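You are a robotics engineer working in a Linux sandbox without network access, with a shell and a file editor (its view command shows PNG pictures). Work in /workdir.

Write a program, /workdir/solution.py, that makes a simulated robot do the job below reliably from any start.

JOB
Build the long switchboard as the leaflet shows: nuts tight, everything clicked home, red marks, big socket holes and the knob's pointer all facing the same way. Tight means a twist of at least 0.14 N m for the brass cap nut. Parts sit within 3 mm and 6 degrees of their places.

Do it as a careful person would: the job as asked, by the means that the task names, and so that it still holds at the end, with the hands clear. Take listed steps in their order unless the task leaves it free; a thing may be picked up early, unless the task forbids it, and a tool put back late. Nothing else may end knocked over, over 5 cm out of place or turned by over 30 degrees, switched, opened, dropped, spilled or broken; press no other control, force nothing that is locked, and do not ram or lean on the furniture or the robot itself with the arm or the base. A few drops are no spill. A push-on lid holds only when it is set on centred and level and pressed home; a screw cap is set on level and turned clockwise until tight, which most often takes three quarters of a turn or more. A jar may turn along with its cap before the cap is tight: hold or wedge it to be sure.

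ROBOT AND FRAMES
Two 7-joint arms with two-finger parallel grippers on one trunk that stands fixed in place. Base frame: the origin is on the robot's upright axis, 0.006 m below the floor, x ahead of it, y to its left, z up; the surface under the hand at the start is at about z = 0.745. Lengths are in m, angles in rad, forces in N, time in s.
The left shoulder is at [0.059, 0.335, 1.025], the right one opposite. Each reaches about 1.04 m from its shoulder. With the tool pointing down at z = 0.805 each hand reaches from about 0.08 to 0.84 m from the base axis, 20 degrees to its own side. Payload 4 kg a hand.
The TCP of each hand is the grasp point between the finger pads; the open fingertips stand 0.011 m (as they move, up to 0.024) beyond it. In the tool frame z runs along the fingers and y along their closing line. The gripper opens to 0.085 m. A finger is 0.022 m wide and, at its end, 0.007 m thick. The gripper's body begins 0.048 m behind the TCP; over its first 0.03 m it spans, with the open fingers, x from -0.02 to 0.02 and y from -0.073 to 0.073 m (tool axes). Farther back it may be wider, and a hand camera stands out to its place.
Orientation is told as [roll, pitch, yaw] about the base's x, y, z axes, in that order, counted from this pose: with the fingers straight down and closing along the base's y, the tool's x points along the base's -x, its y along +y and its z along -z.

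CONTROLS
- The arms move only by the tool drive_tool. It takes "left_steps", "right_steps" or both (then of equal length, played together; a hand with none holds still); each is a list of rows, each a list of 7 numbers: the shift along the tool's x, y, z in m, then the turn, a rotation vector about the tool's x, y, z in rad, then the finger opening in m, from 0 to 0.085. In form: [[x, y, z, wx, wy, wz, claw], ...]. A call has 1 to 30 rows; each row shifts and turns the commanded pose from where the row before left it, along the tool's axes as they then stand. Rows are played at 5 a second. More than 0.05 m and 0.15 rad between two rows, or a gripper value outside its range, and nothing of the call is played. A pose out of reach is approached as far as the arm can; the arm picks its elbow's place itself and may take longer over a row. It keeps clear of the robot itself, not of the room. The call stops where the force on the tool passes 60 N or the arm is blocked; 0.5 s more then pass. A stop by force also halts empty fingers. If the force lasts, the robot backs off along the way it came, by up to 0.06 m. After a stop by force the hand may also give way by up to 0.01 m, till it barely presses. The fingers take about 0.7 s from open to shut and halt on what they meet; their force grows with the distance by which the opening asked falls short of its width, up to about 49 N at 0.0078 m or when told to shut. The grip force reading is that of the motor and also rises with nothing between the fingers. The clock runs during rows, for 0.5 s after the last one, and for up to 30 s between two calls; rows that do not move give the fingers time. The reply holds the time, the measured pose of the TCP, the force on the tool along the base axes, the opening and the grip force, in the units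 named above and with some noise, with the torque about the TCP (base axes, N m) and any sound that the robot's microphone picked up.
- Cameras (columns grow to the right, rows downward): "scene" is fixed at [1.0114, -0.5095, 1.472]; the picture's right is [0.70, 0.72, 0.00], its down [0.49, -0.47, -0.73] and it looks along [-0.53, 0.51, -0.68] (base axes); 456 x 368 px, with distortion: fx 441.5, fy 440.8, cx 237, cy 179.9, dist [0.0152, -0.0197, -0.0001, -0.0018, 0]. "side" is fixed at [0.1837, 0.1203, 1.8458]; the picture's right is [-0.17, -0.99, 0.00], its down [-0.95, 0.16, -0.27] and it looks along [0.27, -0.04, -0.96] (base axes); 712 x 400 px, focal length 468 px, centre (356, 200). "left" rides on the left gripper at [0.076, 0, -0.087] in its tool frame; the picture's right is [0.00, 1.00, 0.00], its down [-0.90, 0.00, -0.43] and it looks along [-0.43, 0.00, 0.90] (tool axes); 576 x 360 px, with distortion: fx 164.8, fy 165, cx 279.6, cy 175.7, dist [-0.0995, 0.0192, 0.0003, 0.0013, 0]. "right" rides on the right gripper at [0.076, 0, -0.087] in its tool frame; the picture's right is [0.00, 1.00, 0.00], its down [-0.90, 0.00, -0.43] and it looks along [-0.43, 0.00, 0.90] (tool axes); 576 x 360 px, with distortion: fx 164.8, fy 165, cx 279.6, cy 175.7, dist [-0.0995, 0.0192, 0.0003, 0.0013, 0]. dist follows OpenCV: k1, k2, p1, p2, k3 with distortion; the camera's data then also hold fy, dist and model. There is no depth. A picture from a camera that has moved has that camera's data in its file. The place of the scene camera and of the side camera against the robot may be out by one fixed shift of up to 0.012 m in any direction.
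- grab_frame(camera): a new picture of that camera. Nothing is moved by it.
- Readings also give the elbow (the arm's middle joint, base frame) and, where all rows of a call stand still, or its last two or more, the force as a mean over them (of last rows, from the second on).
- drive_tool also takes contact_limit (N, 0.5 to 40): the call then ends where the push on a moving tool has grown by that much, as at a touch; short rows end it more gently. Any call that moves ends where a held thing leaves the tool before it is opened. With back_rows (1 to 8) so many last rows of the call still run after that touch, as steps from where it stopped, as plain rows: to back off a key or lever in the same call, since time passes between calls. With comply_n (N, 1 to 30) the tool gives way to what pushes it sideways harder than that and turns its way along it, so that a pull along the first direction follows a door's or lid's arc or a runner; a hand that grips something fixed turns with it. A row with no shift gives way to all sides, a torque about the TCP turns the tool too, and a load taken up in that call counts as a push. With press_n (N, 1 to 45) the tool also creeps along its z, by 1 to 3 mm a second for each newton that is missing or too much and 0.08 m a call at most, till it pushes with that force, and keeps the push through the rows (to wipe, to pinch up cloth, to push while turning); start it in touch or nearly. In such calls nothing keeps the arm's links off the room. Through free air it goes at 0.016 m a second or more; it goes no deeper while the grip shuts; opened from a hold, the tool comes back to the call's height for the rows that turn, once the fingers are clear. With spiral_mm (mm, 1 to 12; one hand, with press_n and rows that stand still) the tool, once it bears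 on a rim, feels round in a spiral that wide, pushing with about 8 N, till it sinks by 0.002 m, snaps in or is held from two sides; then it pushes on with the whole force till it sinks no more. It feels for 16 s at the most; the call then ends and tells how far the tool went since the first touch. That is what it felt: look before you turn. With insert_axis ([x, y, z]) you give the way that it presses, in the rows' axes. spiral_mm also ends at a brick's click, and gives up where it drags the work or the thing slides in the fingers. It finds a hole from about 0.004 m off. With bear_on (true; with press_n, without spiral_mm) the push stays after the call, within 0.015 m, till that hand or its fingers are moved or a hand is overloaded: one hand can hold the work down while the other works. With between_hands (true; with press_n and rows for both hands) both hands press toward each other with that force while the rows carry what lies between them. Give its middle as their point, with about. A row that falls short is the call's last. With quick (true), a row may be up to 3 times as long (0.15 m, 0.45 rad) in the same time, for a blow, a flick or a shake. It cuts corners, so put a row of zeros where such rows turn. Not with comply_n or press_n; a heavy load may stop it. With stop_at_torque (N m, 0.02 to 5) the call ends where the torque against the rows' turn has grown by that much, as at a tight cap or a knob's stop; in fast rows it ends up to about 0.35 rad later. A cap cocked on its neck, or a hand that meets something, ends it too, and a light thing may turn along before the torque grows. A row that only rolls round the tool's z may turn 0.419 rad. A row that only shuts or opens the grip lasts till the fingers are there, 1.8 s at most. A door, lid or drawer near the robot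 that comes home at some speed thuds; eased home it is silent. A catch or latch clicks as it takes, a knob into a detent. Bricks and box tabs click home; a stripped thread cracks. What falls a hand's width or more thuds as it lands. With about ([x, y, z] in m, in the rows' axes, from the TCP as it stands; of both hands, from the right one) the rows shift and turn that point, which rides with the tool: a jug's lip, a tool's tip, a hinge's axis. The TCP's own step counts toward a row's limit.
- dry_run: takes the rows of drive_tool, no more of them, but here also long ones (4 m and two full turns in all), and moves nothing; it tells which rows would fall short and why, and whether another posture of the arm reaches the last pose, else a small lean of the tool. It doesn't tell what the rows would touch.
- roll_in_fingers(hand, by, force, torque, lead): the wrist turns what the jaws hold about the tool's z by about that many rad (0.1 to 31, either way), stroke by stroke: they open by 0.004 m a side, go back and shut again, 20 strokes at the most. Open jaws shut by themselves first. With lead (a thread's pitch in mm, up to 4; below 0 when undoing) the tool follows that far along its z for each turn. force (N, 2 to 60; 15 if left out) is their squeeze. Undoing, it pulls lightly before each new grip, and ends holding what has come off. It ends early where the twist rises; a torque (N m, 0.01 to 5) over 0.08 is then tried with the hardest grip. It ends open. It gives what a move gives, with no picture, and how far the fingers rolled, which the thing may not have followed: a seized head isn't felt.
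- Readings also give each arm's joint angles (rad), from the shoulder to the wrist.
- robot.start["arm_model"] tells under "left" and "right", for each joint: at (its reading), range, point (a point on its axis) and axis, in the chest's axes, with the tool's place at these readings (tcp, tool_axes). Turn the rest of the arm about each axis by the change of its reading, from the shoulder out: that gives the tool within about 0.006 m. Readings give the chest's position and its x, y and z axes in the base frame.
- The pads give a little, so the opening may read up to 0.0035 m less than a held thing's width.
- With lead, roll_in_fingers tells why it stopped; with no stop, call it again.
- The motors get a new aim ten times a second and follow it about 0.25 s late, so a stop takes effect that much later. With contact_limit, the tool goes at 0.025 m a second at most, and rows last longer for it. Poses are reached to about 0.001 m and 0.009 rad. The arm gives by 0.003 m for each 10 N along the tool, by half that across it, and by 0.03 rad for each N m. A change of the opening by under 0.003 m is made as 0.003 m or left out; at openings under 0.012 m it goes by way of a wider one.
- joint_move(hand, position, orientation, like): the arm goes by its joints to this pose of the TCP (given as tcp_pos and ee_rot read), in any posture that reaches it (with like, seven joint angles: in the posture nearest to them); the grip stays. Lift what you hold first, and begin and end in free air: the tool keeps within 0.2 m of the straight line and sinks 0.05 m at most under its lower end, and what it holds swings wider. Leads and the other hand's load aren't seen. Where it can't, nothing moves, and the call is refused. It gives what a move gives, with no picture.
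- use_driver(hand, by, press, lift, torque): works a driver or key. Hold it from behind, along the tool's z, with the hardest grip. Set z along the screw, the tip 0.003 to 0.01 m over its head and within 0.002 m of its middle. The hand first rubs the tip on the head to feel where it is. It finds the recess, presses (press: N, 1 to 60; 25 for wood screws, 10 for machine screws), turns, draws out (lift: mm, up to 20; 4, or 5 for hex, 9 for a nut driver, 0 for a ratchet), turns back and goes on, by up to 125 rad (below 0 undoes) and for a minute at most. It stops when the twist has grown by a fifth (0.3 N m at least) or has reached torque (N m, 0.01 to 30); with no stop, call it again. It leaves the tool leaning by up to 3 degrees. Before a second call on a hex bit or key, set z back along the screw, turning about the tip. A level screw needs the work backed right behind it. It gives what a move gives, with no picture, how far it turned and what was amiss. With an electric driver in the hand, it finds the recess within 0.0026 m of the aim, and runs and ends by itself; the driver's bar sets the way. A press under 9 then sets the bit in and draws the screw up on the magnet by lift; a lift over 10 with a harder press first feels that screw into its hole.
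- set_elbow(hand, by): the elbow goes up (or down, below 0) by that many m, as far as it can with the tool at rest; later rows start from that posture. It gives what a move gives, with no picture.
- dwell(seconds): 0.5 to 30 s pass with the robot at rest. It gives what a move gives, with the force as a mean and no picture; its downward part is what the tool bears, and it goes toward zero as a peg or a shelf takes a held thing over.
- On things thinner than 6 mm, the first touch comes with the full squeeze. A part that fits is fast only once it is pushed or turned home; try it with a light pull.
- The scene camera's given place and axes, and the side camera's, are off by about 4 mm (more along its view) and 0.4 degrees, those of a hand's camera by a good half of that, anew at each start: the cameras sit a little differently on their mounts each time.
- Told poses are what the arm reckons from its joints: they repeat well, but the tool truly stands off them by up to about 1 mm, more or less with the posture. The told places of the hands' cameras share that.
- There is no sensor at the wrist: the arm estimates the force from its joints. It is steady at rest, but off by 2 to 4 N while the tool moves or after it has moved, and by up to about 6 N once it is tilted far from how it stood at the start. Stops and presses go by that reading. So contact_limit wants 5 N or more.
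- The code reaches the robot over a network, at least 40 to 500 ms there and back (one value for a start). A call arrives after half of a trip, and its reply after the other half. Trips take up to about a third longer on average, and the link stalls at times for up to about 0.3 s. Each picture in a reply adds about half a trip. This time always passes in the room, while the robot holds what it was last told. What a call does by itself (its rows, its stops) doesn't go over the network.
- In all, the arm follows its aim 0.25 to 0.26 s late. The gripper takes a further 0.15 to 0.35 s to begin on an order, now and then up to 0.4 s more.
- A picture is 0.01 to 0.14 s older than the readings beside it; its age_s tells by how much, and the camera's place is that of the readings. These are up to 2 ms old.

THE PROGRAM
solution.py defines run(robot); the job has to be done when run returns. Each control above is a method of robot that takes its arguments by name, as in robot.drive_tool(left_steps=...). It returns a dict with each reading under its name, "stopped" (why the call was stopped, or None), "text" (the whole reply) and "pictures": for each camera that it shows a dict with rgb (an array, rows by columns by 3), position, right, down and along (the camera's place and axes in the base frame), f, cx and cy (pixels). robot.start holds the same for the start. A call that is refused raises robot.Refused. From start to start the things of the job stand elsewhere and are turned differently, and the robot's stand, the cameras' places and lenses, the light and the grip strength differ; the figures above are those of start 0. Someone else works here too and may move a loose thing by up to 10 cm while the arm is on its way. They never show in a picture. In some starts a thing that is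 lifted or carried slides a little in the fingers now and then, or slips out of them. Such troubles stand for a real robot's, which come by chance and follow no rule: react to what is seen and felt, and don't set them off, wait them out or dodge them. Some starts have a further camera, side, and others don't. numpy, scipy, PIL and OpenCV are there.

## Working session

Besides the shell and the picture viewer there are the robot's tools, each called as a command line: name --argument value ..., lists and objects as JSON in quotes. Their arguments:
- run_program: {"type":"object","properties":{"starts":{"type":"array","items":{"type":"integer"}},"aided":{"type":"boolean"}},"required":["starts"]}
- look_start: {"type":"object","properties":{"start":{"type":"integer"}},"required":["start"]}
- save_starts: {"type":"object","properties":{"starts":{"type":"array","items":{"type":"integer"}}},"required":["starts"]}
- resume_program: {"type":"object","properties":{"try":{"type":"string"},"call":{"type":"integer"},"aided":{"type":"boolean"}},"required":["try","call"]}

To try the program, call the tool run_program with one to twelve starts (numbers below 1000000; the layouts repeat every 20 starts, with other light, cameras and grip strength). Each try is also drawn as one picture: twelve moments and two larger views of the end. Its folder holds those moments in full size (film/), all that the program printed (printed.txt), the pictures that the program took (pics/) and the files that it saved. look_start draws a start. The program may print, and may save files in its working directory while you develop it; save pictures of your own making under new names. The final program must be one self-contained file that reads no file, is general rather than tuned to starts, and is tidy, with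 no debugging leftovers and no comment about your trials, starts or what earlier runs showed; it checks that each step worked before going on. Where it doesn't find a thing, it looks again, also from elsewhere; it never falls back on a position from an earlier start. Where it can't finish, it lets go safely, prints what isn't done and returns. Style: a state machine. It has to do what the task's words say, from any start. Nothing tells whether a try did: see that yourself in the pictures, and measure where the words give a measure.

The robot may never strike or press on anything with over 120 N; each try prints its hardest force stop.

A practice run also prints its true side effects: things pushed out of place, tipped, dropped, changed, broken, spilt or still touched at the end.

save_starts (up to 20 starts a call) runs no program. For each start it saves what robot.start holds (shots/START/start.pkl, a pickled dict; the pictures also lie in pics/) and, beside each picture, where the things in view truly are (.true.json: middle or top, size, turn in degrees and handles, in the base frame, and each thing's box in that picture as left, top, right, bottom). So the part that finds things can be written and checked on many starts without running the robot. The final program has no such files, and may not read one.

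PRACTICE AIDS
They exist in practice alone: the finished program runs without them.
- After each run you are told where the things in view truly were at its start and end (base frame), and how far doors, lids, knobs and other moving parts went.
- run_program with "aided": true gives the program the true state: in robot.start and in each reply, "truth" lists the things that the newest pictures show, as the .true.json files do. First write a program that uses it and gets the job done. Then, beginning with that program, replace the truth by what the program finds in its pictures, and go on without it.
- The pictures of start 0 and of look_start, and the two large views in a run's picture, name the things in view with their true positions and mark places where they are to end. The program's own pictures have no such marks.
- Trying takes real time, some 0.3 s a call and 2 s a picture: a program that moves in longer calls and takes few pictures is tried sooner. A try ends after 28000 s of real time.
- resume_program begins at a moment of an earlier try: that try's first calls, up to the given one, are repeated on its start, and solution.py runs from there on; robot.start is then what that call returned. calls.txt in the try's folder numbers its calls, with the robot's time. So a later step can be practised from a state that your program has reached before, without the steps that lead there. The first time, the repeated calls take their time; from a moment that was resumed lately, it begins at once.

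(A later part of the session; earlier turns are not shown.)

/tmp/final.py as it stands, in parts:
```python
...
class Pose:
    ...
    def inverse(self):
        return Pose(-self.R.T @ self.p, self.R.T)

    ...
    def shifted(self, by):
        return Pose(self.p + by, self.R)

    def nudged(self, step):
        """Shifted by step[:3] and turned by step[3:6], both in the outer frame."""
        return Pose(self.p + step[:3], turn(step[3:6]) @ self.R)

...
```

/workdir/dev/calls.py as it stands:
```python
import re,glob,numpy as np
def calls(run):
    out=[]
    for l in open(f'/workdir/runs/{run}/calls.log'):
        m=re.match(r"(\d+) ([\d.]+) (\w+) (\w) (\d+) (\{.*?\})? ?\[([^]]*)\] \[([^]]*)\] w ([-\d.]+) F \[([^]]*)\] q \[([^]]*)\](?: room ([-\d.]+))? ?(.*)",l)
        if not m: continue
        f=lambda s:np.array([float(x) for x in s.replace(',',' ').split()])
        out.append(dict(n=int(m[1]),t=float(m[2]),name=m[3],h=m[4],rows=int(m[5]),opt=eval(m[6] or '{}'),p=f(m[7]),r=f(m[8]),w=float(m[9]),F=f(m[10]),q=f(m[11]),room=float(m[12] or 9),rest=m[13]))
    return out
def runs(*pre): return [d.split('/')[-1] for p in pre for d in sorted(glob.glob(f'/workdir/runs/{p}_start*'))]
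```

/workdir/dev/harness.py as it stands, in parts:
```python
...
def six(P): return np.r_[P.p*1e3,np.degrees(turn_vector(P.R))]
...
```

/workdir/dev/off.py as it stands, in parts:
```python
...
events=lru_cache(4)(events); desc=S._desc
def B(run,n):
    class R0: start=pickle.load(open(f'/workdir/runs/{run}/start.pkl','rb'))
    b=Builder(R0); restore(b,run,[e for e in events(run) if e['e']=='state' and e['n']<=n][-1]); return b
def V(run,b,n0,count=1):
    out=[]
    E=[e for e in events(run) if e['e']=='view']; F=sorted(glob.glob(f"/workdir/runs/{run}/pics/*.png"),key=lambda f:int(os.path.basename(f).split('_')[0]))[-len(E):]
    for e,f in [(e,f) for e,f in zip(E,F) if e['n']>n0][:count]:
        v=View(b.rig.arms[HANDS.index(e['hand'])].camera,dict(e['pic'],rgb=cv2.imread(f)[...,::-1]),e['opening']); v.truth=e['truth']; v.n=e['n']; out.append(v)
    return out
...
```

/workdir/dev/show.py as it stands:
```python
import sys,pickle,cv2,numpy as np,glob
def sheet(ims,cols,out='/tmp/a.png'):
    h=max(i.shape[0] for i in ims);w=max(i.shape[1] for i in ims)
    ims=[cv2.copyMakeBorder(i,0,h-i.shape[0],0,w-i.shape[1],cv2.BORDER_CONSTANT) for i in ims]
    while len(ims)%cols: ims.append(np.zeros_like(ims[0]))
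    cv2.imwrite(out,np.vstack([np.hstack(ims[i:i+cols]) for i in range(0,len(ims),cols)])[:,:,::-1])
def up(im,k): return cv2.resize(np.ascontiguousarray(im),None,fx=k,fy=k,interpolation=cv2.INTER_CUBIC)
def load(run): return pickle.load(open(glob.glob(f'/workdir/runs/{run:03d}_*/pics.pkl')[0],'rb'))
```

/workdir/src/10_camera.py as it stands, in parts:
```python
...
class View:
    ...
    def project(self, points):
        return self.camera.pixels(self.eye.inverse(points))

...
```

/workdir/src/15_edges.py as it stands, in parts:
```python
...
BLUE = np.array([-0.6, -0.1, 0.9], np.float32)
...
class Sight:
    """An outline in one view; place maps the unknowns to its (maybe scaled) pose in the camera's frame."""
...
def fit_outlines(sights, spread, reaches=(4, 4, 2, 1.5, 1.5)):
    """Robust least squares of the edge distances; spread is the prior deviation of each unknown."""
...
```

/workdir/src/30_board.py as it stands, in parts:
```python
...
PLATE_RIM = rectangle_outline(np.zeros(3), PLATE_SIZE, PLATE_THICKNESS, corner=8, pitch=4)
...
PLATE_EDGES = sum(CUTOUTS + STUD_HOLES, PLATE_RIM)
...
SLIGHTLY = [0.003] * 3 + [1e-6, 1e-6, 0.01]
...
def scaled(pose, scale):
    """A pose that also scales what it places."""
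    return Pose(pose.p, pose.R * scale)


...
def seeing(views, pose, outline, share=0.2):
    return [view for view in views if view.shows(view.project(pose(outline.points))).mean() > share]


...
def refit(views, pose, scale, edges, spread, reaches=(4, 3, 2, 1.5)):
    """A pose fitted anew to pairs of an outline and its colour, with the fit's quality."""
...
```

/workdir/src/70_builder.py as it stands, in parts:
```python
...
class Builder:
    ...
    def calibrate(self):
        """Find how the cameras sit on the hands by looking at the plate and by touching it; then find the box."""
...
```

```bash
cd /workdir && cat src/*.py > solution.py; tail -2 /tmp/bash_jobs.1000/643ba9013d5d/stdout; for s in 31 22 23 28 25 34 37 29; do echo "== $s"; grep -v -e SURVEY -e FINISH runs/047_start$s/log.txt | sed 's/plate at +0 mm//; s/ sc0//; s/  */ /g' | cut -c1-130 | uniq | head -34; done
```

```text
155.0 src 150 bad 5 {'switch': 1410, 'lamp': 1398, 'holder': 1540, 'socket': 2738, 'fan': 2593, 'knob': 761, 'nut': 430, 'carrier': 825}
   switch t70 606/493 d1 y-4 t-9 | switch t70 765/739 d1 y-180 t-26 | holder t79 872/827 d2 y0 t80 | switch t10 1080/1062 d1 y0 t12 | switch t70 988/800 d1 y177 t0
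== 31
 touch 0.3
 touch 0.1
@3 80s CALIBRATE k0.979 missing 14 cpu 1 MB 126 
@77 149s [ -1. -110. -30.] t0 l FIT c3 w75 gap5 off0 d6 th0 lean 0/0 <[-0. 0.5 -0.2] yaw-0 tilt0>
 !! INSERT @96 dropped on purpose [0, 15, 0]
@103 194s [ -2. 71. -39.] t27 l FIT c30 w57 gap5 off6 d6 th38 lean 11/38 <[-1. 1.2 0.3] yaw-0 tilt24>
 hold <[0.2 0.6 0. ] yaw-0 tilt3>
 in 2.2
== 22
 touch 0.3
@3 82s CALIBRATE k1.016 missing 14 cpu 1 MB 125 
@75 158s [ -0. -110. -29.] t0 r FIT c4 w78 gap4 off0 d6 th0 lean 0/0 <[ 0.1 -0.6 0.2] yaw0 tilt0>
 !! INSERT @92 dropped on purpose [10, 35, 3]
@99 203s [ 6. 90. -48.] t11 r FIT c14 w59 gap5 off0 d4 th15 lean 4/15 <[-0.4 -1. 0.3] yaw0 tilt10>
 hold <[ 0. -0.1 -0.4] yaw0 tilt2>
 in 1.0
== 23
 touch -4.0
 !! CALIBRATE @3 touch and sight do not agree
@3 48s CALIBRATE k0.950 missing None cpu 1 MB 112 
 touch -4.0
 !! CALIBRATE @46 touch and sight do not agree
@46 98s CALIBRATE k0.950 missing None cpu 2 MB 113 
 !! FIND_KIT @81 the kit is not in sight
 touch -2.6
 touch 0.1
@97 186s CALIBRATE k0.952 missing 14 cpu 3 MB 127 
@171 238s [ -1. -111. -28.] t0 l FIT c3 w73 gap5 off0 d6 th0 lean 0/0 <[-1.3 0.5 0.5] yaw0 tilt0>
 !! INSERT @190 dropped on purpose [-15, 60, -4]
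@197 274s [-17. 76. -40.] t28 l FIT c22 w56 gap5 off-0 d4 th15 lean 13/15 <[-0.9 1. 0.3] yaw1 tilt22>
 hold <[-1.8 1.2 -1.2] yaw1 tilt6>
 in 13.5 s6.9
 !! FASTEN @227 it does not lie flat on the box
 !! FASTEN @242 it does not lie flat on the box
@249 349s [-4. -1. 9.] t3 l FIT c4 w73 gap5 off0 d4 th0 lean 3/0 <[-1.1 2.8 -0.3] yaw1 tilt2>
 hold <[-1.7 -2.2 -0.3] yaw1 tilt2>
 in 13.5 s0.3
== 28
 touch 1.2
 touch -0.0
@3 80s CALIBRATE k0.964 missing 14 cpu 1 MB 126 
@71 156s [ -1. -109. -29.] t0 l FIT c8 w74 gap5 off-0 d4 th15 lean 15/15 <[0.3 0.8 0.4] yaw-0 tilt0>
 !! INSERT @90 dropped on purpose [0, 20, 0]
@98 209s [ -6. 96. -48.] t10 l FIT c29 w56 gap5 off6 d6 th38 lean 27/38 <[-0.4 1.1 1. ] yaw-0 tilt9>
 hold <[0.6 0.2 0.1] yaw-0 tilt1>
 in 1.3
== 25
 touch 0.1
 touch -1.6
@3 64s CALIBRATE k0.956 missing 14 cpu 2 MB 126 
@74 116s [ -1. -109. -28.] t1 l FIT c3 w73 gap5 off0 d6 th0 lean 1/0 <[0.7 0.3 0.2] yaw0 tilt0>
 !! INSERT @93 dropped on purpose [5, -20, 2]
@100 148s [ 4. -88. -29.] t0 l FIT c10 w56 gap5 off0 d6 th0 lean 0/0 <[ 0. -0.6 -0.4] yaw-0 tilt0>
 !! INSERT @115 dropped on purpose [0, 25, 0]
@122 177s [15. 4. 42.] t1 l FIT c3 w73 gap5 off0 d6 th0 lean 1/0 <[-65.9 -14.8 73.6] yaw-0 tilt23>
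 !! PICK @126 the fingers closed to 0 mm instead of 73 mm
@137 206s [ 1. 72. -35.] t27 l FIT c21 w56 gap5 off-0 d4 th30 lean 4/30 <[-0.4 -0.2 -0.2] yaw0 tilt23>
 hold <[-0.1 0. 0.1] yaw-0 tilt4>
 in 2.9
== 34
 touch 0.2
 touch 0.4
@4 94s CALIBRATE k0.965 missing 14 cpu 1 MB 126 
@76 169s [ -1. -110. -29.] t0 l FIT c3 w74 gap5 off0 d6 th0 lean 0/0 <[-0.1 -0.1 0.1] yaw-0 tilt0>
 !! INSERT @95 dropped on purpose [-10, -50, -5]
@102 216s [ 35. -91. -37.] t0 l FIT c11 w56 gap5 off0 d4 th0 lean 0/0 <[ -3.8 -47. -7.1] yaw-0 tilt0>
 !! PICK @110 the fingers met something on their way in
@117 237s [-13. -83. -29.] t0 r FIT c11 w56 gap5 off0 d6 th0 lean 0/0 <[ 0. -0.2 -0. ] yaw-0 tilt0>
 !! INSERT @136 dropped on purpose [20, 45, 0]
@143 291s [ 26. 85. -38.] t20 l FIT c19 w56 gap5 off0 d6 th8 lean 13/8 <[-0.1 -0.3 0.1] yaw0 tilt20>
 hold <[ 0.2 -1. -0.3] yaw0 tilt0>
 in 1.4
== 37
 touch 0.1
@4 71s CALIBRATE k0.968 missing 14 cpu 1 MB 126 
@77 131s [ -0. -110. -29.] t0 r FIT c2 w74 gap5 off0 d6 th0 lean 0/0 <[0.3 0.2 0.1] yaw0 tilt0>
 !! INSERT @96 dropped on purpose [0, -85, 3]
@103 166s [ -1. -88. -30.] t0 r FIT c9 w57 gap5 off0 d6 th0 lean 0/0 <[-0.2 0.2 -0.2] yaw-0 tilt0>
 !! INSERT @119 dropped on purpose [0, 8, 0]
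 !! LOCATE @126 there is no way to take it
@126 200s !! not found
 !! LOCATE @132 there is no way to take it
@132 207s !! not found
 !! LOCATE @138 there is no way to take it
@138 214s !! not found
 !! LOCATE @144 there is no way to take it
@144 221s !! not found
 !! LOCATE @150 there is no way to take it
@150 227s !! not found
 !! LOCATE @156 there is no way to take it
@156 234s !! not found
== 29
 touch 0.1
 touch 0.7
@4 84s CALIBRATE k1.005 missing 14 cpu 2 MB 126 
@77 151s [ -0. -111. -30.] t0 l FIT c3 w77 gap4 off0 d6 th0 lean 0/0 <[0.1 0.5 0.4] yaw0 tilt0>
 !! INSERT @95 dropped on purpose [12, 0, 0]
@102 194s [ 10. 101. -49.] t3 l FIT c10 w59 gap5 off0 d4 th0 lean 3/0 <[-0.6 -0.3 -0.3] yaw-1 tilt7>
 !! INSERT @122 dropped on purpose [0, -8, 6]
@129 239s [ 0. -24. 1.] t0 l FIT c39 w21 gap3 off0 d0 th15 lean 15/15 <[ 0.1 0.6 -0.3] yaw-0 tilt0>
 hold <[-0.4 0.3 0.4] yaw-1 tilt0>
 in 0.9
```

```bash
cd /workdir && for f in runs/*/log.txt; do awk '/CALIBRATE/{exit} /touch/{print $2, FILENAME}' $f | head -2; done | grep -v "02[1249]_\|030_\|03[346]_" | sort -n | sed 's#runs/##; s#/log.txt##' | awk '{a[NR]=$0} END{for(i=1;i<=9;i++)printf "%s; ",a[i]; print NR; for(i=NR-4;i<=NR;i++)printf "%s; ",a[i]}'; echo; cat > dev/s7.py <<'E'
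from off import *
run='047_start23'
b=B(run,171); E=[e for e in events(run) if e['e']=='view']; print([e['n'] for e in E[:14]])
b0=B(run,3); print('rough',six(b0.plate),b0.scale)
vs=V(run,b0,3,9); T=[t for t in vs[0].truth if 'plate' in t['name']][0]; print(T['centre'],T['size'])
plate,scale,f=calibrate(vs[:8],b0.plate,b0.scale,PLATE_RIM,(7,7,4,2)); plate,scale,f=calibrate(vs[:8],plate,scale,PLATE_EDGES,(2,1.5,1.5)); print(six(plate),scale,f.share)
for a in b0.rig.arms: print((a.camera.mount.p-a.camera.told_mount.p)*1e3)
ims=[]
for v in vs:
    p,f=refit([v],plate,scale,[(PLATE_EDGES,BLUE)],SLIGHTLY); print(v.n,(p.p-plate.p)*1e3,round(f.share,2))
v=vs[8]; im=up(v.rgb,2).copy()
for P,c in((plate,(0,255,0)),(p,(255,0,0))):
    for x,y in (v.project(scaled(P,scale)(PLATE_EDGES.points))+.5)*2: cv2.circle(im,(int(x),int(y)),1,c,-1)
sheet([im],1)
E
python dev/s7.py; grep -v "^$" runs/047_start23/calls.log | awk '$1>33 && $1<41' | cut -c1-150
```

```text
-4.0 047_start23; -1.6 047_start25; -1.5 025_start47; -1.5 028_start2; -1.4 019_start0; -1.2 019_start2; -1.2 020_start10; -1.0 017_start16; -1.0 017_start2; 163
1.5 028_start1; 1.6 035_start63; 1.8 020_start1; 1.8 026_start17; 2.0 044_start217; 
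[2, 3, 7, 9, 12, 14, 21, 24, 26, 28, 30, 42, 43, 45]
rough [392.5  49.2 772.   -0.   -0.  -87.9] 0.9483833129623821
[0.393, 0.05, 0.771] [0.336, 0.073, 0.003]
[391.8  49.8 774.1  -0.    0.  -88. ] 0.9502715150871645 0.6703296703296703
[ 0.7  0.9 -3.3]
[ 1.4 -1.9 -3. ]
7 [-0.4 -0.3 -0.7] 0.94
9 [-0.4 -0.1 -0.4] 0.99
12 [-0.  -0.1 -0.1] 0.96
14 [-0.5 -0.7 -0.9] 0.91
21 [0.8 0.4 2.1] 0.92
24 [1.9 0.2 2.7] 0.95
26 [ 1.4 -1.7  3.1] 0.91
28 [1.2 0.2 3.1] 0.81
30 [0.7 0.  2.3] 0.95
34 48.1 drive r 3  [396.3 -61.3 864. ] [  0.1   0.2 -88.1] w 0.0504 F [-0.1, -0.8, -0.9] q [0.075, 0.714, -0.934, 1.813, 0.689, 0.972, 0.3] room 0.34 
35 49.1 drive r 2  [396.6 -61.2 905.1] [  0.1   0.2 -88.1] w 0.0504 F [0.2, 0.2, -0.8] q [0.042, 0.654, -0.986, 1.758, 0.616, 1.068, 0.361] room 0.33 
36 50.5 drive r 4 {'quick': True} [ 398.  -233.3  927.1] [  -0.1    0.  -122.5] w 0.0851 F [0.8, 0.5, 0.5] q [-0.466, 0.426, -0.99, 1.963, 0.428, 0.97
37 51.7 drive r 3 {'quick': True} [ 398.9 -319.7  938.1] [   0.     0.1 -139.7] w 0.0851 F [1.1, 0.7, 0.3] q [-0.705, 0.344, -0.93, 1.983, 0.332, 0.97
38 52.9 drive r 3 {'quick': True} [ 399.5 -405.7  949.9] [   0.     0.  -157.2] w 0.0851 F [-0.2, 1.2, -0.5] q [-0.899, 0.321, -0.855, 1.937, 0.284, 1
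39 54.1 drive r 3 {'quick': True} [ 400.1 -491.9  960.4] [   0.1    0.  -174.1] w 0.0851 F [-0.7, 0.0, -0.1] q [-1.004, 0.344, -0.728, 1.836, 0.26, 1.
40 55.1 drive r 2 {'quick': True} [ 400.2 -520.2  965.2] [  0.    0.1 179.9] w 0.0851 F [-1.2, 0.8, 0.1] q [-1.026, 0.358, -0.684, 1.789, 0.253, 1.082
```

View /tmp/a.png

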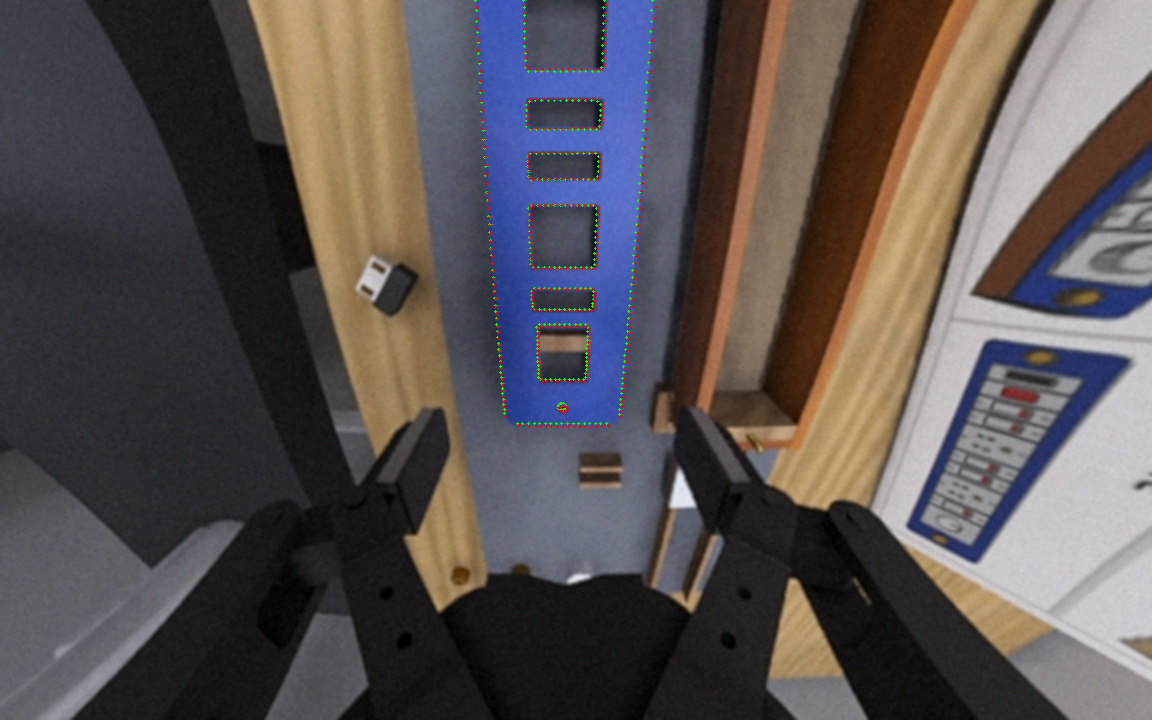

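```bash
cd /workdir && cat > dev/s8.py <<'E'
from off import *
from calls import runs
from multiprocessing import Pool
def one(run):
    E=[e for e in events(run) if e['e']=='state']; n=[e['n'] for e in E if e['state']=='CALIBRATE'][0]; fin=[e for e in E if e['state']=='SURVEY'][0]; o=[]
    for reaches in ((2,1.5,1.5),(2,2,2,1.5,1.5,1.5),(3,3,2,2,1.5,1.5)):
        b=B(run,n); vs=V(run,b,n,8)
        plate,scale,f=calibrate(vs,b.plate,b.scale,PLATE_RIM,(7,7,4,2)); plate,scale,f=calibrate(vs,plate,scale,PLATE_EDGES,reaches)
        o.append([f.share]+[(a.camera.mount.p-m[0])[2]*1e3 for a,m in zip(b.rig.arms,fin['mounts'])])
    return o
if __name__=='__main__':
    R=[r for a in('020','023','025','028','041','046','047') for r in runs(a)]; A=np.array(Pool(2).map(one,R)); np.set_printoptions(precision=2)
    print(len(R),'share',A[:,:,0].mean(0),A[:,:,0].min(0),'z rms',np.sqrt((A[:,:,1:]**2).mean((0,2))),np.abs(A[:,:,1:]).max((0,2)))
    for i in np.argsort(A[:,0,0])[:5]: print(R[i],A[i].ravel())
E
python dev/s8.py; cat > dev/s9.py <<'E'
from off import *
run='047_start23'; b=B(run,81); vs=V(run,b,81,2); sheet([v.rgb for v in vs],2)
E
python dev/s9.py
```

```text
57 share [0.87 0.88 0.88] [0.3  0.31 0.31] z rms [2.13 1.76 2.07] [17.99 15.   16.88]
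028_start12 [ 0.3  11.58 17.99  0.31  8.13 15.    0.31 11.55 16.88]
047_start23 [ 0.67 -1.35 -3.82  0.7  -2.1  -3.96  0.7  -2.2  -4.41]
028_start11 [ 0.73  0.36 -0.84  0.74  0.14 -0.86  0.74 -0.41 -1.47]
028_start2 [ 0.8  -1.52  0.07  0.81 -1.49  0.18  0.8  -1.87 -0.11]
020_start3 [ 0.8   0.53 -0.26  0.8   0.73 -0.13  0.82  0.77  0.05]
```

View /tmp/a.png

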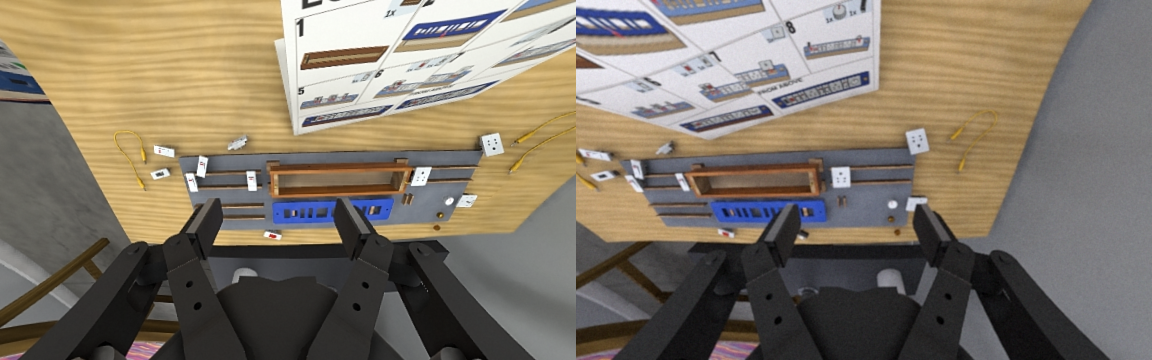

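```bash
cd /workdir && cat > dev/s8.py <<'E'
from r5 import *
from calls import runs
def cal2(views, plate, scale, outline, reaches):
    cameras = list(dict.fromkeys(view.camera for view in views))
    def place(view):
        first = 7 + 8 * cameras.index(view.camera)
        return lambda x: ((view.tool.shifted([*x[first+6:first+8],0]) @ view.camera.mount.nudged(x[first:first + 6])).inverse @ scaled(plate.nudged(x), scale + x[6]))
    sights = [Sight(view, outline, BLUE, place(view)) for view in seeing(views, plate, outline)]
    fit = fit_outlines(sights, [0.01] * 3 + [0.001, 0.001, 0.02, 0.03] + ([0.003] * 3 + [0.005] * 3+[.001]*2) * len(cameras), reaches)
    for camera, step in zip(cameras, fit.unknowns[7:].reshape(-1, 8)): camera.mount = camera.mount.nudged(step)
    for view in views: vars(view).pop("clear", None)
    return plate.nudged(fit.unknowns), scale + fit.unknowns[6], fit
def one(run):
    E=[e for e in events(run) if e['e']=='state']; n=[e['n'] for e in E if e['state']=='CALIBRATE'][-1 if run=='028_start12' else 0]; fin=[e for e in E if e['state']=='SURVEY'][0]; o=[]; M=[]
    for cal in (calibrate,cal2):
        b=B(run,n); vs=V(run,b,n,8)
        plate,scale,f=cal(vs,b.plate,b.scale,PLATE_RIM,(7,7,4,2)); plate,scale,f=cal(vs,plate,scale,PLATE_EDGES,(2,1.5,1.5))
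        # scatter of single-view plate fits in views not used for the calibration
        other=V(run,b,0,2)+V(run,b,fin['n']-25,24); sc=[]
        for a in b.rig.arms:
            F=[refit([v],plate,scale,[(PLATE_EDGES,BLUE)],SLIGHTLY) for v in seeing([v for v in other if v.camera is a.camera],plate,PLATE_EDGES,.5)]
            P=np.array([p.p for p,g in F if g.share>.7]); sc.append(np.linalg.norm(P[:,:2].std(0))*1e3)
        M.append([a.camera.mount(a.camera.told_mount.inverse([0,0,.055])) for a in b.rig.arms])
        T=[t for v in vs for t in v.truth if 'plate' in t['name']][0]
        o.append([f.share]+[(a.camera.mount.p-m[0])[2]*1e3 for a,m in zip(b.rig.arms,fin['mounts'])]+sc+[(scale*.354-T['size'][0])*1e3,np.abs(np.subtract(M[0],M[-1]))[:,:2].max()*1e3])
    return o
if __name__=='__main__':
    R=[r for a in('020','023','025','028','041','046','047') for r in runs(a)]; A=np.array(Pool(2).map(one,R)); np.set_printoptions(precision=2)
    print(len(R),'share',A[:,:,0].mean(0),A[:,:,0].min(0),'z rms',np.sqrt((A[:,:,1:3]**2).mean((0,2))),np.abs(A[:,:,1:3]).max((0,2)),'scatter',A[:,:,3:5].mean((0,2)),A[:,:,3:5].max((0,2)),'length',A[:,:,5].std(0),'change',np.percentile(A[:,1,6],[50,90,100]))
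    for i in np.argsort(A[:,0,0])[:4]: print(R[i],A[i].ravel())
E
python dev/s8.py
```

```text
57 share [0.88 0.92] [0.67 0.85] z rms [0.71 0.66] [3.82 1.96] scatter [0.45 0.42] [1.07 0.81] length [0.49 0.48] change [0.13 0.3  0.58]
047_start23 [ 0.67 -1.35 -3.82  0.46  1.07  0.4   0.    0.92 -1.56 -0.5   0.36  0.64  0.85  0.51]
028_start11 [ 0.73  0.36 -0.84  0.81  0.85  1.39  0.    0.85 -0.37 -0.2   0.63  0.81  1.37  0.23]
028_start2 [ 0.8  -1.52  0.07  1.07  0.55 -0.04  0.    0.91 -1.71 -1.96  0.46  0.62  1.1   0.58]
020_start3 [ 0.8   0.53 -0.26  0.7   0.47  0.51  0.    0.93  0.23  1.67  0.56  0.42  0.32  0.39]
```

```bash
cd /workdir && wc -l src/*.py && cat dev/s8.py && cat dev/ed.py
```

```text
    93 src/00_head.py
    61 src/05_hand_shape.py
   112 src/10_camera.py
   114 src/15_edges.py
   298 src/20_arms.py
    95 src/30_board.py
   184 src/35_shapes.py
   174 src/40_bench.py
   229 src/45_recognise.py
   136 src/50_stock.py
   245 src/55_grasps.py
   191 src/60_skills.py
   454 src/70_builder.py
  2386 total
from r5 import *
from calls import runs
def cal2(views, plate, scale, outline, reaches):
    cameras = list(dict.fromkeys(view.camera for view in views))
    def place(view):
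        first = 7 + 8 * cameras.index(view.camera)
        return lambda x: ((view.tool.shifted([*x[first+6:first+8],0]) @ view.camera.mount.nudged(x[first:first + 6])).inverse @ scaled(plate.nudged(x), scale + x[6]))
    sights = [Sight(view, outline, BLUE, place(view)) for view in seeing(views, plate, outline)]
    fit = fit_outlines(sights, [0.01] * 3 + [0.001, 0.001, 0.02, 0.03] + ([0.003] * 3 + [0.005] * 3+[.001]*2) * len(cameras), reaches)
    for camera, step in zip(cameras, fit.unknowns[7:].reshape(-1, 8)): camera.mount = camera.mount.nudged(step)
    for view in views: vars(view).pop("clear", None)
    return plate.nudged(fit.unknowns), scale + fit.unknowns[6], fit
def one(run):
    E=[e for e in events(run) if e['e']=='state']; n=[e['n'] for e in E if e['state']=='CALIBRATE'][-1 if run=='028_start12' else 0]; fin=[e for e in E if e['state']=='SURVEY'][0]; o=[]; M=[]
    for cal in (calibrate,cal2):
        b=B(run,n); vs=V(run,b,n,8)
        plate,scale,f=cal(vs,b.plate,b.scale,PLATE_RIM,(7,7,4,2)); plate,scale,f=cal(vs,plate,scale,PLATE_EDGES,(2,1.5,1.5))
        # scatter of single-view plate fits in views not used for the calibration
        other=V(run,b,0,2)+V(run,b,fin['n']-25,24); sc=[]
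        for a in b.rig.arms:
            F=[refit([v],plate,scale,[(PLATE_EDGES,BLUE)],SLIGHTLY) for v in seeing([v for v in other if v.camera is a.camera],plate,PLATE_EDGES,.5)]
            P=np.array([p.p for p,g in F if g.share>.7]); sc.append(np.linalg.norm(P[:,:2].std(0))*1e3)
        M.append([a.camera.mount(a.camera.told_mount.inverse([0,0,.055])) for a in b.rig.arms])
        T=[t for v in vs for t in v.truth if 'plate' in t['name']][0]
        o.append([f.share]+[(a.camera.mount.p-m[0])[2]*1e3 for a,m in zip(b.rig.arms,fin['mounts'])]+sc+[(scale*.354-T['size'][0])*1e3,np.abs(np.subtract(M[0],M[-1]))[:,:2].max()*1e3])
    return o
if __name__=='__main__':
    R=[r for a in('020','023','025','028','041','046','047') for r in runs(a)]; A=np.array(Pool(2).map(one,R)); np.set_printoptions(precision=2)
    print(len(R),'share',A[:,:,0].mean(0),A[:,:,0].min(0),'z rms',np.sqrt((A[:,:,1:3]**2).mean((0,2))),np.abs(A[:,:,1:3]).max((0,2)),'scatter',A[:,:,3:5].mean((0,2)),A[:,:,3:5].max((0,2)),'length',A[:,:,5].std(0),'change',np.percentile(A[:,1,6],[50,90,100]))
    for i in np.argsort(A[:,0,0])[:4]: print(R[i],A[i].ravel())
def rep(f,*pairs):
    f=__import__('glob').glob(f'/workdir/src/{f}*')[0] if '/' not in f else '/workdir/'+f
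    s=open(f).read()
    for a,b in zip(pairs[::2],pairs[1::2]):
        if isinstance(a,tuple):
            assert s.count(a[0])==1,(f,a[0],s.count(a[0])); i=s.index(a[0]); j=len(s) if a[1] is None else s.index(a[1],i+1); s=s[:i]+b+s[j:]
        else:
            assert s.count(a)==1,(f,a,s.count(a)); s=s.replace(a,b)
    open(f,'w').write(s)
```

```bash
cd /workdir && cat src/30_board.py
```

```text
# ---------------------------------------------------------------------------
# The plate and the box: x runs to the robot's right, y away from it; sizes in mm before scaling
# ---------------------------------------------------------------------------

PLATE_SIZE = (354, 76.6)
PLATE_THICKNESS = 3
STUD_X = 163
SLOTS = [("holder", -135), ("lamp", -112.5), ("switch", -90), ("switch", -67.5), ("socket", -33.75),
         ("switch", 0), ("switch", 22.5), ("socket", 56.25), ("switch", 90), ("fan", 123.75)]
CUTOUT_SIZE = dict(holder=(16.4, 32.4), lamp=(15, 21.8), switch=(12, 34.5), socket=(31.6, 34.6), fan=(36.5, 29.7))

PLATE_RIM = rectangle_outline(np.zeros(3), PLATE_SIZE, PLATE_THICKNESS, corner=8, pitch=4)
CUTOUTS = [rectangle_outline(X * x, CUTOUT_SIZE[kind], PLATE_THICKNESS, True, pitch=3) for kind, x in SLOTS]
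STUD_HOLES = [circle_outline(X * STUD_X * side, 5.1, PLATE_THICKNESS, True) for side in (-1, 1)]
PLATE_EDGES = sum(CUTOUTS + STUD_HOLES, PLATE_RIM)

BOX_EDGES = rectangle_outline(np.zeros(3), (351, 73.6), 46, pitch=4) + rectangle_outline(
    np.zeros(3), (314.6, 58), 30, True, pitch=4)

# How far a pose may be off before it is fitted to pictures: shifts in m, then turns in rad
SIDEWAYS = [0.003, 0.003, 1e-6, 1e-6, 1e-6, 0.01]
SLIGHTLY = [0.003] * 3 + [1e-6, 1e-6, 0.01]
ANYHOW = [0.004] * 3 + [0.004, 0.004, 0.03]
WIDELY = [0.012] * 3 + [0.012, 0.012, 0.09]


def scaled(pose, scale):
    """A pose that also scales what it places."""
    return Pose(pose.p, pose.R * scale)


def spot_plate(view, plane):
    """A rough pose of the plate from its blue patch, or None where it cannot lie in this plane."""
    rgb = view.rgb.astype(np.float32)
    blue = (rgb[..., 2] > 1.7 * rgb[..., 0] + 8) & (rgb[..., 2] > 1.3 * rgb[..., 1]) & (view.clear > 0)
    patches = cv2.findContours(cv2.morphologyEx(blue.astype(np.uint8), cv2.MORPH_CLOSE, np.ones((3, 3))),
                               cv2.RETR_EXTERNAL, cv2.CHAIN_APPROX_NONE)[0]
    for patch in sorted(patches, key=cv2.contourArea, reverse=True)[:4]:
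        points = view.on_plane(patch[:, 0], plane)[:, :2].astype(np.float32)
        corners = cv2.boxPoints(cv2.minAreaRect(points))
        short, long = sorted(np.diff(corners[:3], axis=0), key=np.linalg.norm)
        if np.allclose(np.linalg.norm([long, short], axis=1) / MM / PLATE_SIZE, 1, atol=0.17):
            along = unit([*long, 0]) * np.sign(long[0])
            return plane @ Pose([*corners.mean(0), 0], np.column_stack([along, np.cross(Z, along), Z]))
    return None


def plate_on_table(views):
    """A rough pose of the plate on its battens that these views agree on, or None."""
    guesses = list(filter(None, (spot_plate(view, TABLE_AHEAD.shifted(Z * 0.028)) for view in views)))
    return Pose(np.median(stacked(guesses).p, 0), guesses[-1].R) if guesses else None


def seeing(views, pose, outline, share=0.2):
    return [view for view in views if view.shows(view.project(pose(outline.points))).mean() > share]


def calibrate(views, plate, scale, outline, reaches):
    """Fit the plate's pose, the kit's scale and the cameras' seats on the hands to many views."""
    cameras = list(dict.fromkeys(view.camera for view in views))

    def place(view):
        first = 7 + 6 * cameras.index(view.camera)
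        return lambda x: ((view.tool @ view.camera.mount.nudged(x[first:first + 6])).inverse
                          @ scaled(plate.nudged(x), scale + x[6]))

    sights = [Sight(view, outline, BLUE, place(view)) for view in seeing(views, plate, outline)]
    fit = fit_outlines(sights, [0.01] * 3 + [0.001, 0.001, 0.02, 0.03] + ([0.003] * 3 + [0.005] * 3) * len(cameras),
                       reaches)
    for camera, step in zip(cameras, fit.unknowns[7:].reshape(-1, 6)):
        camera.mount = camera.mount.nudged(step)
    for view in views:
        vars(view).pop("clear", None)
    return plate.nudged(fit.unknowns), scale + fit.unknowns[6], fit


def refit(views, pose, scale, edges, spread, reaches=(4, 3, 2, 1.5)):
    """A pose fitted anew to pairs of an outline and its colour, with the fit's quality."""
    def place(view):
        to_camera = view.eye.inverse
        return lambda x: to_camera @ scaled(pose.nudged(x), scale)

    fit = fit_outlines([Sight(view, outline, colour, place(view)) for view in views for outline, colour in edges],
                       spread, reaches)
    return pose.nudged(fit.unknowns), fit


def likeliest_plate(views, guesses, scale, edges):
    """The best fit to these edges of the plate that any of the guesses leads to, also when it is slid along."""
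    rough = [refit(views, guess @ Pose(X * slide * MM), scale, [(PLATE_RIM, BLUE)], WIDELY, (10, 8, 6, 3, 2))[0]
             for guess in guesses if guess for slide in (0, -15, 15, -30, 30)]
    fits = [refit(views, pose, scale, [(edges, BLUE)], ANYHOW) for pose in rough]
    return max(fits, key=lambda fit: fit[1].matched * fit[1].share ** 2)[0]
```

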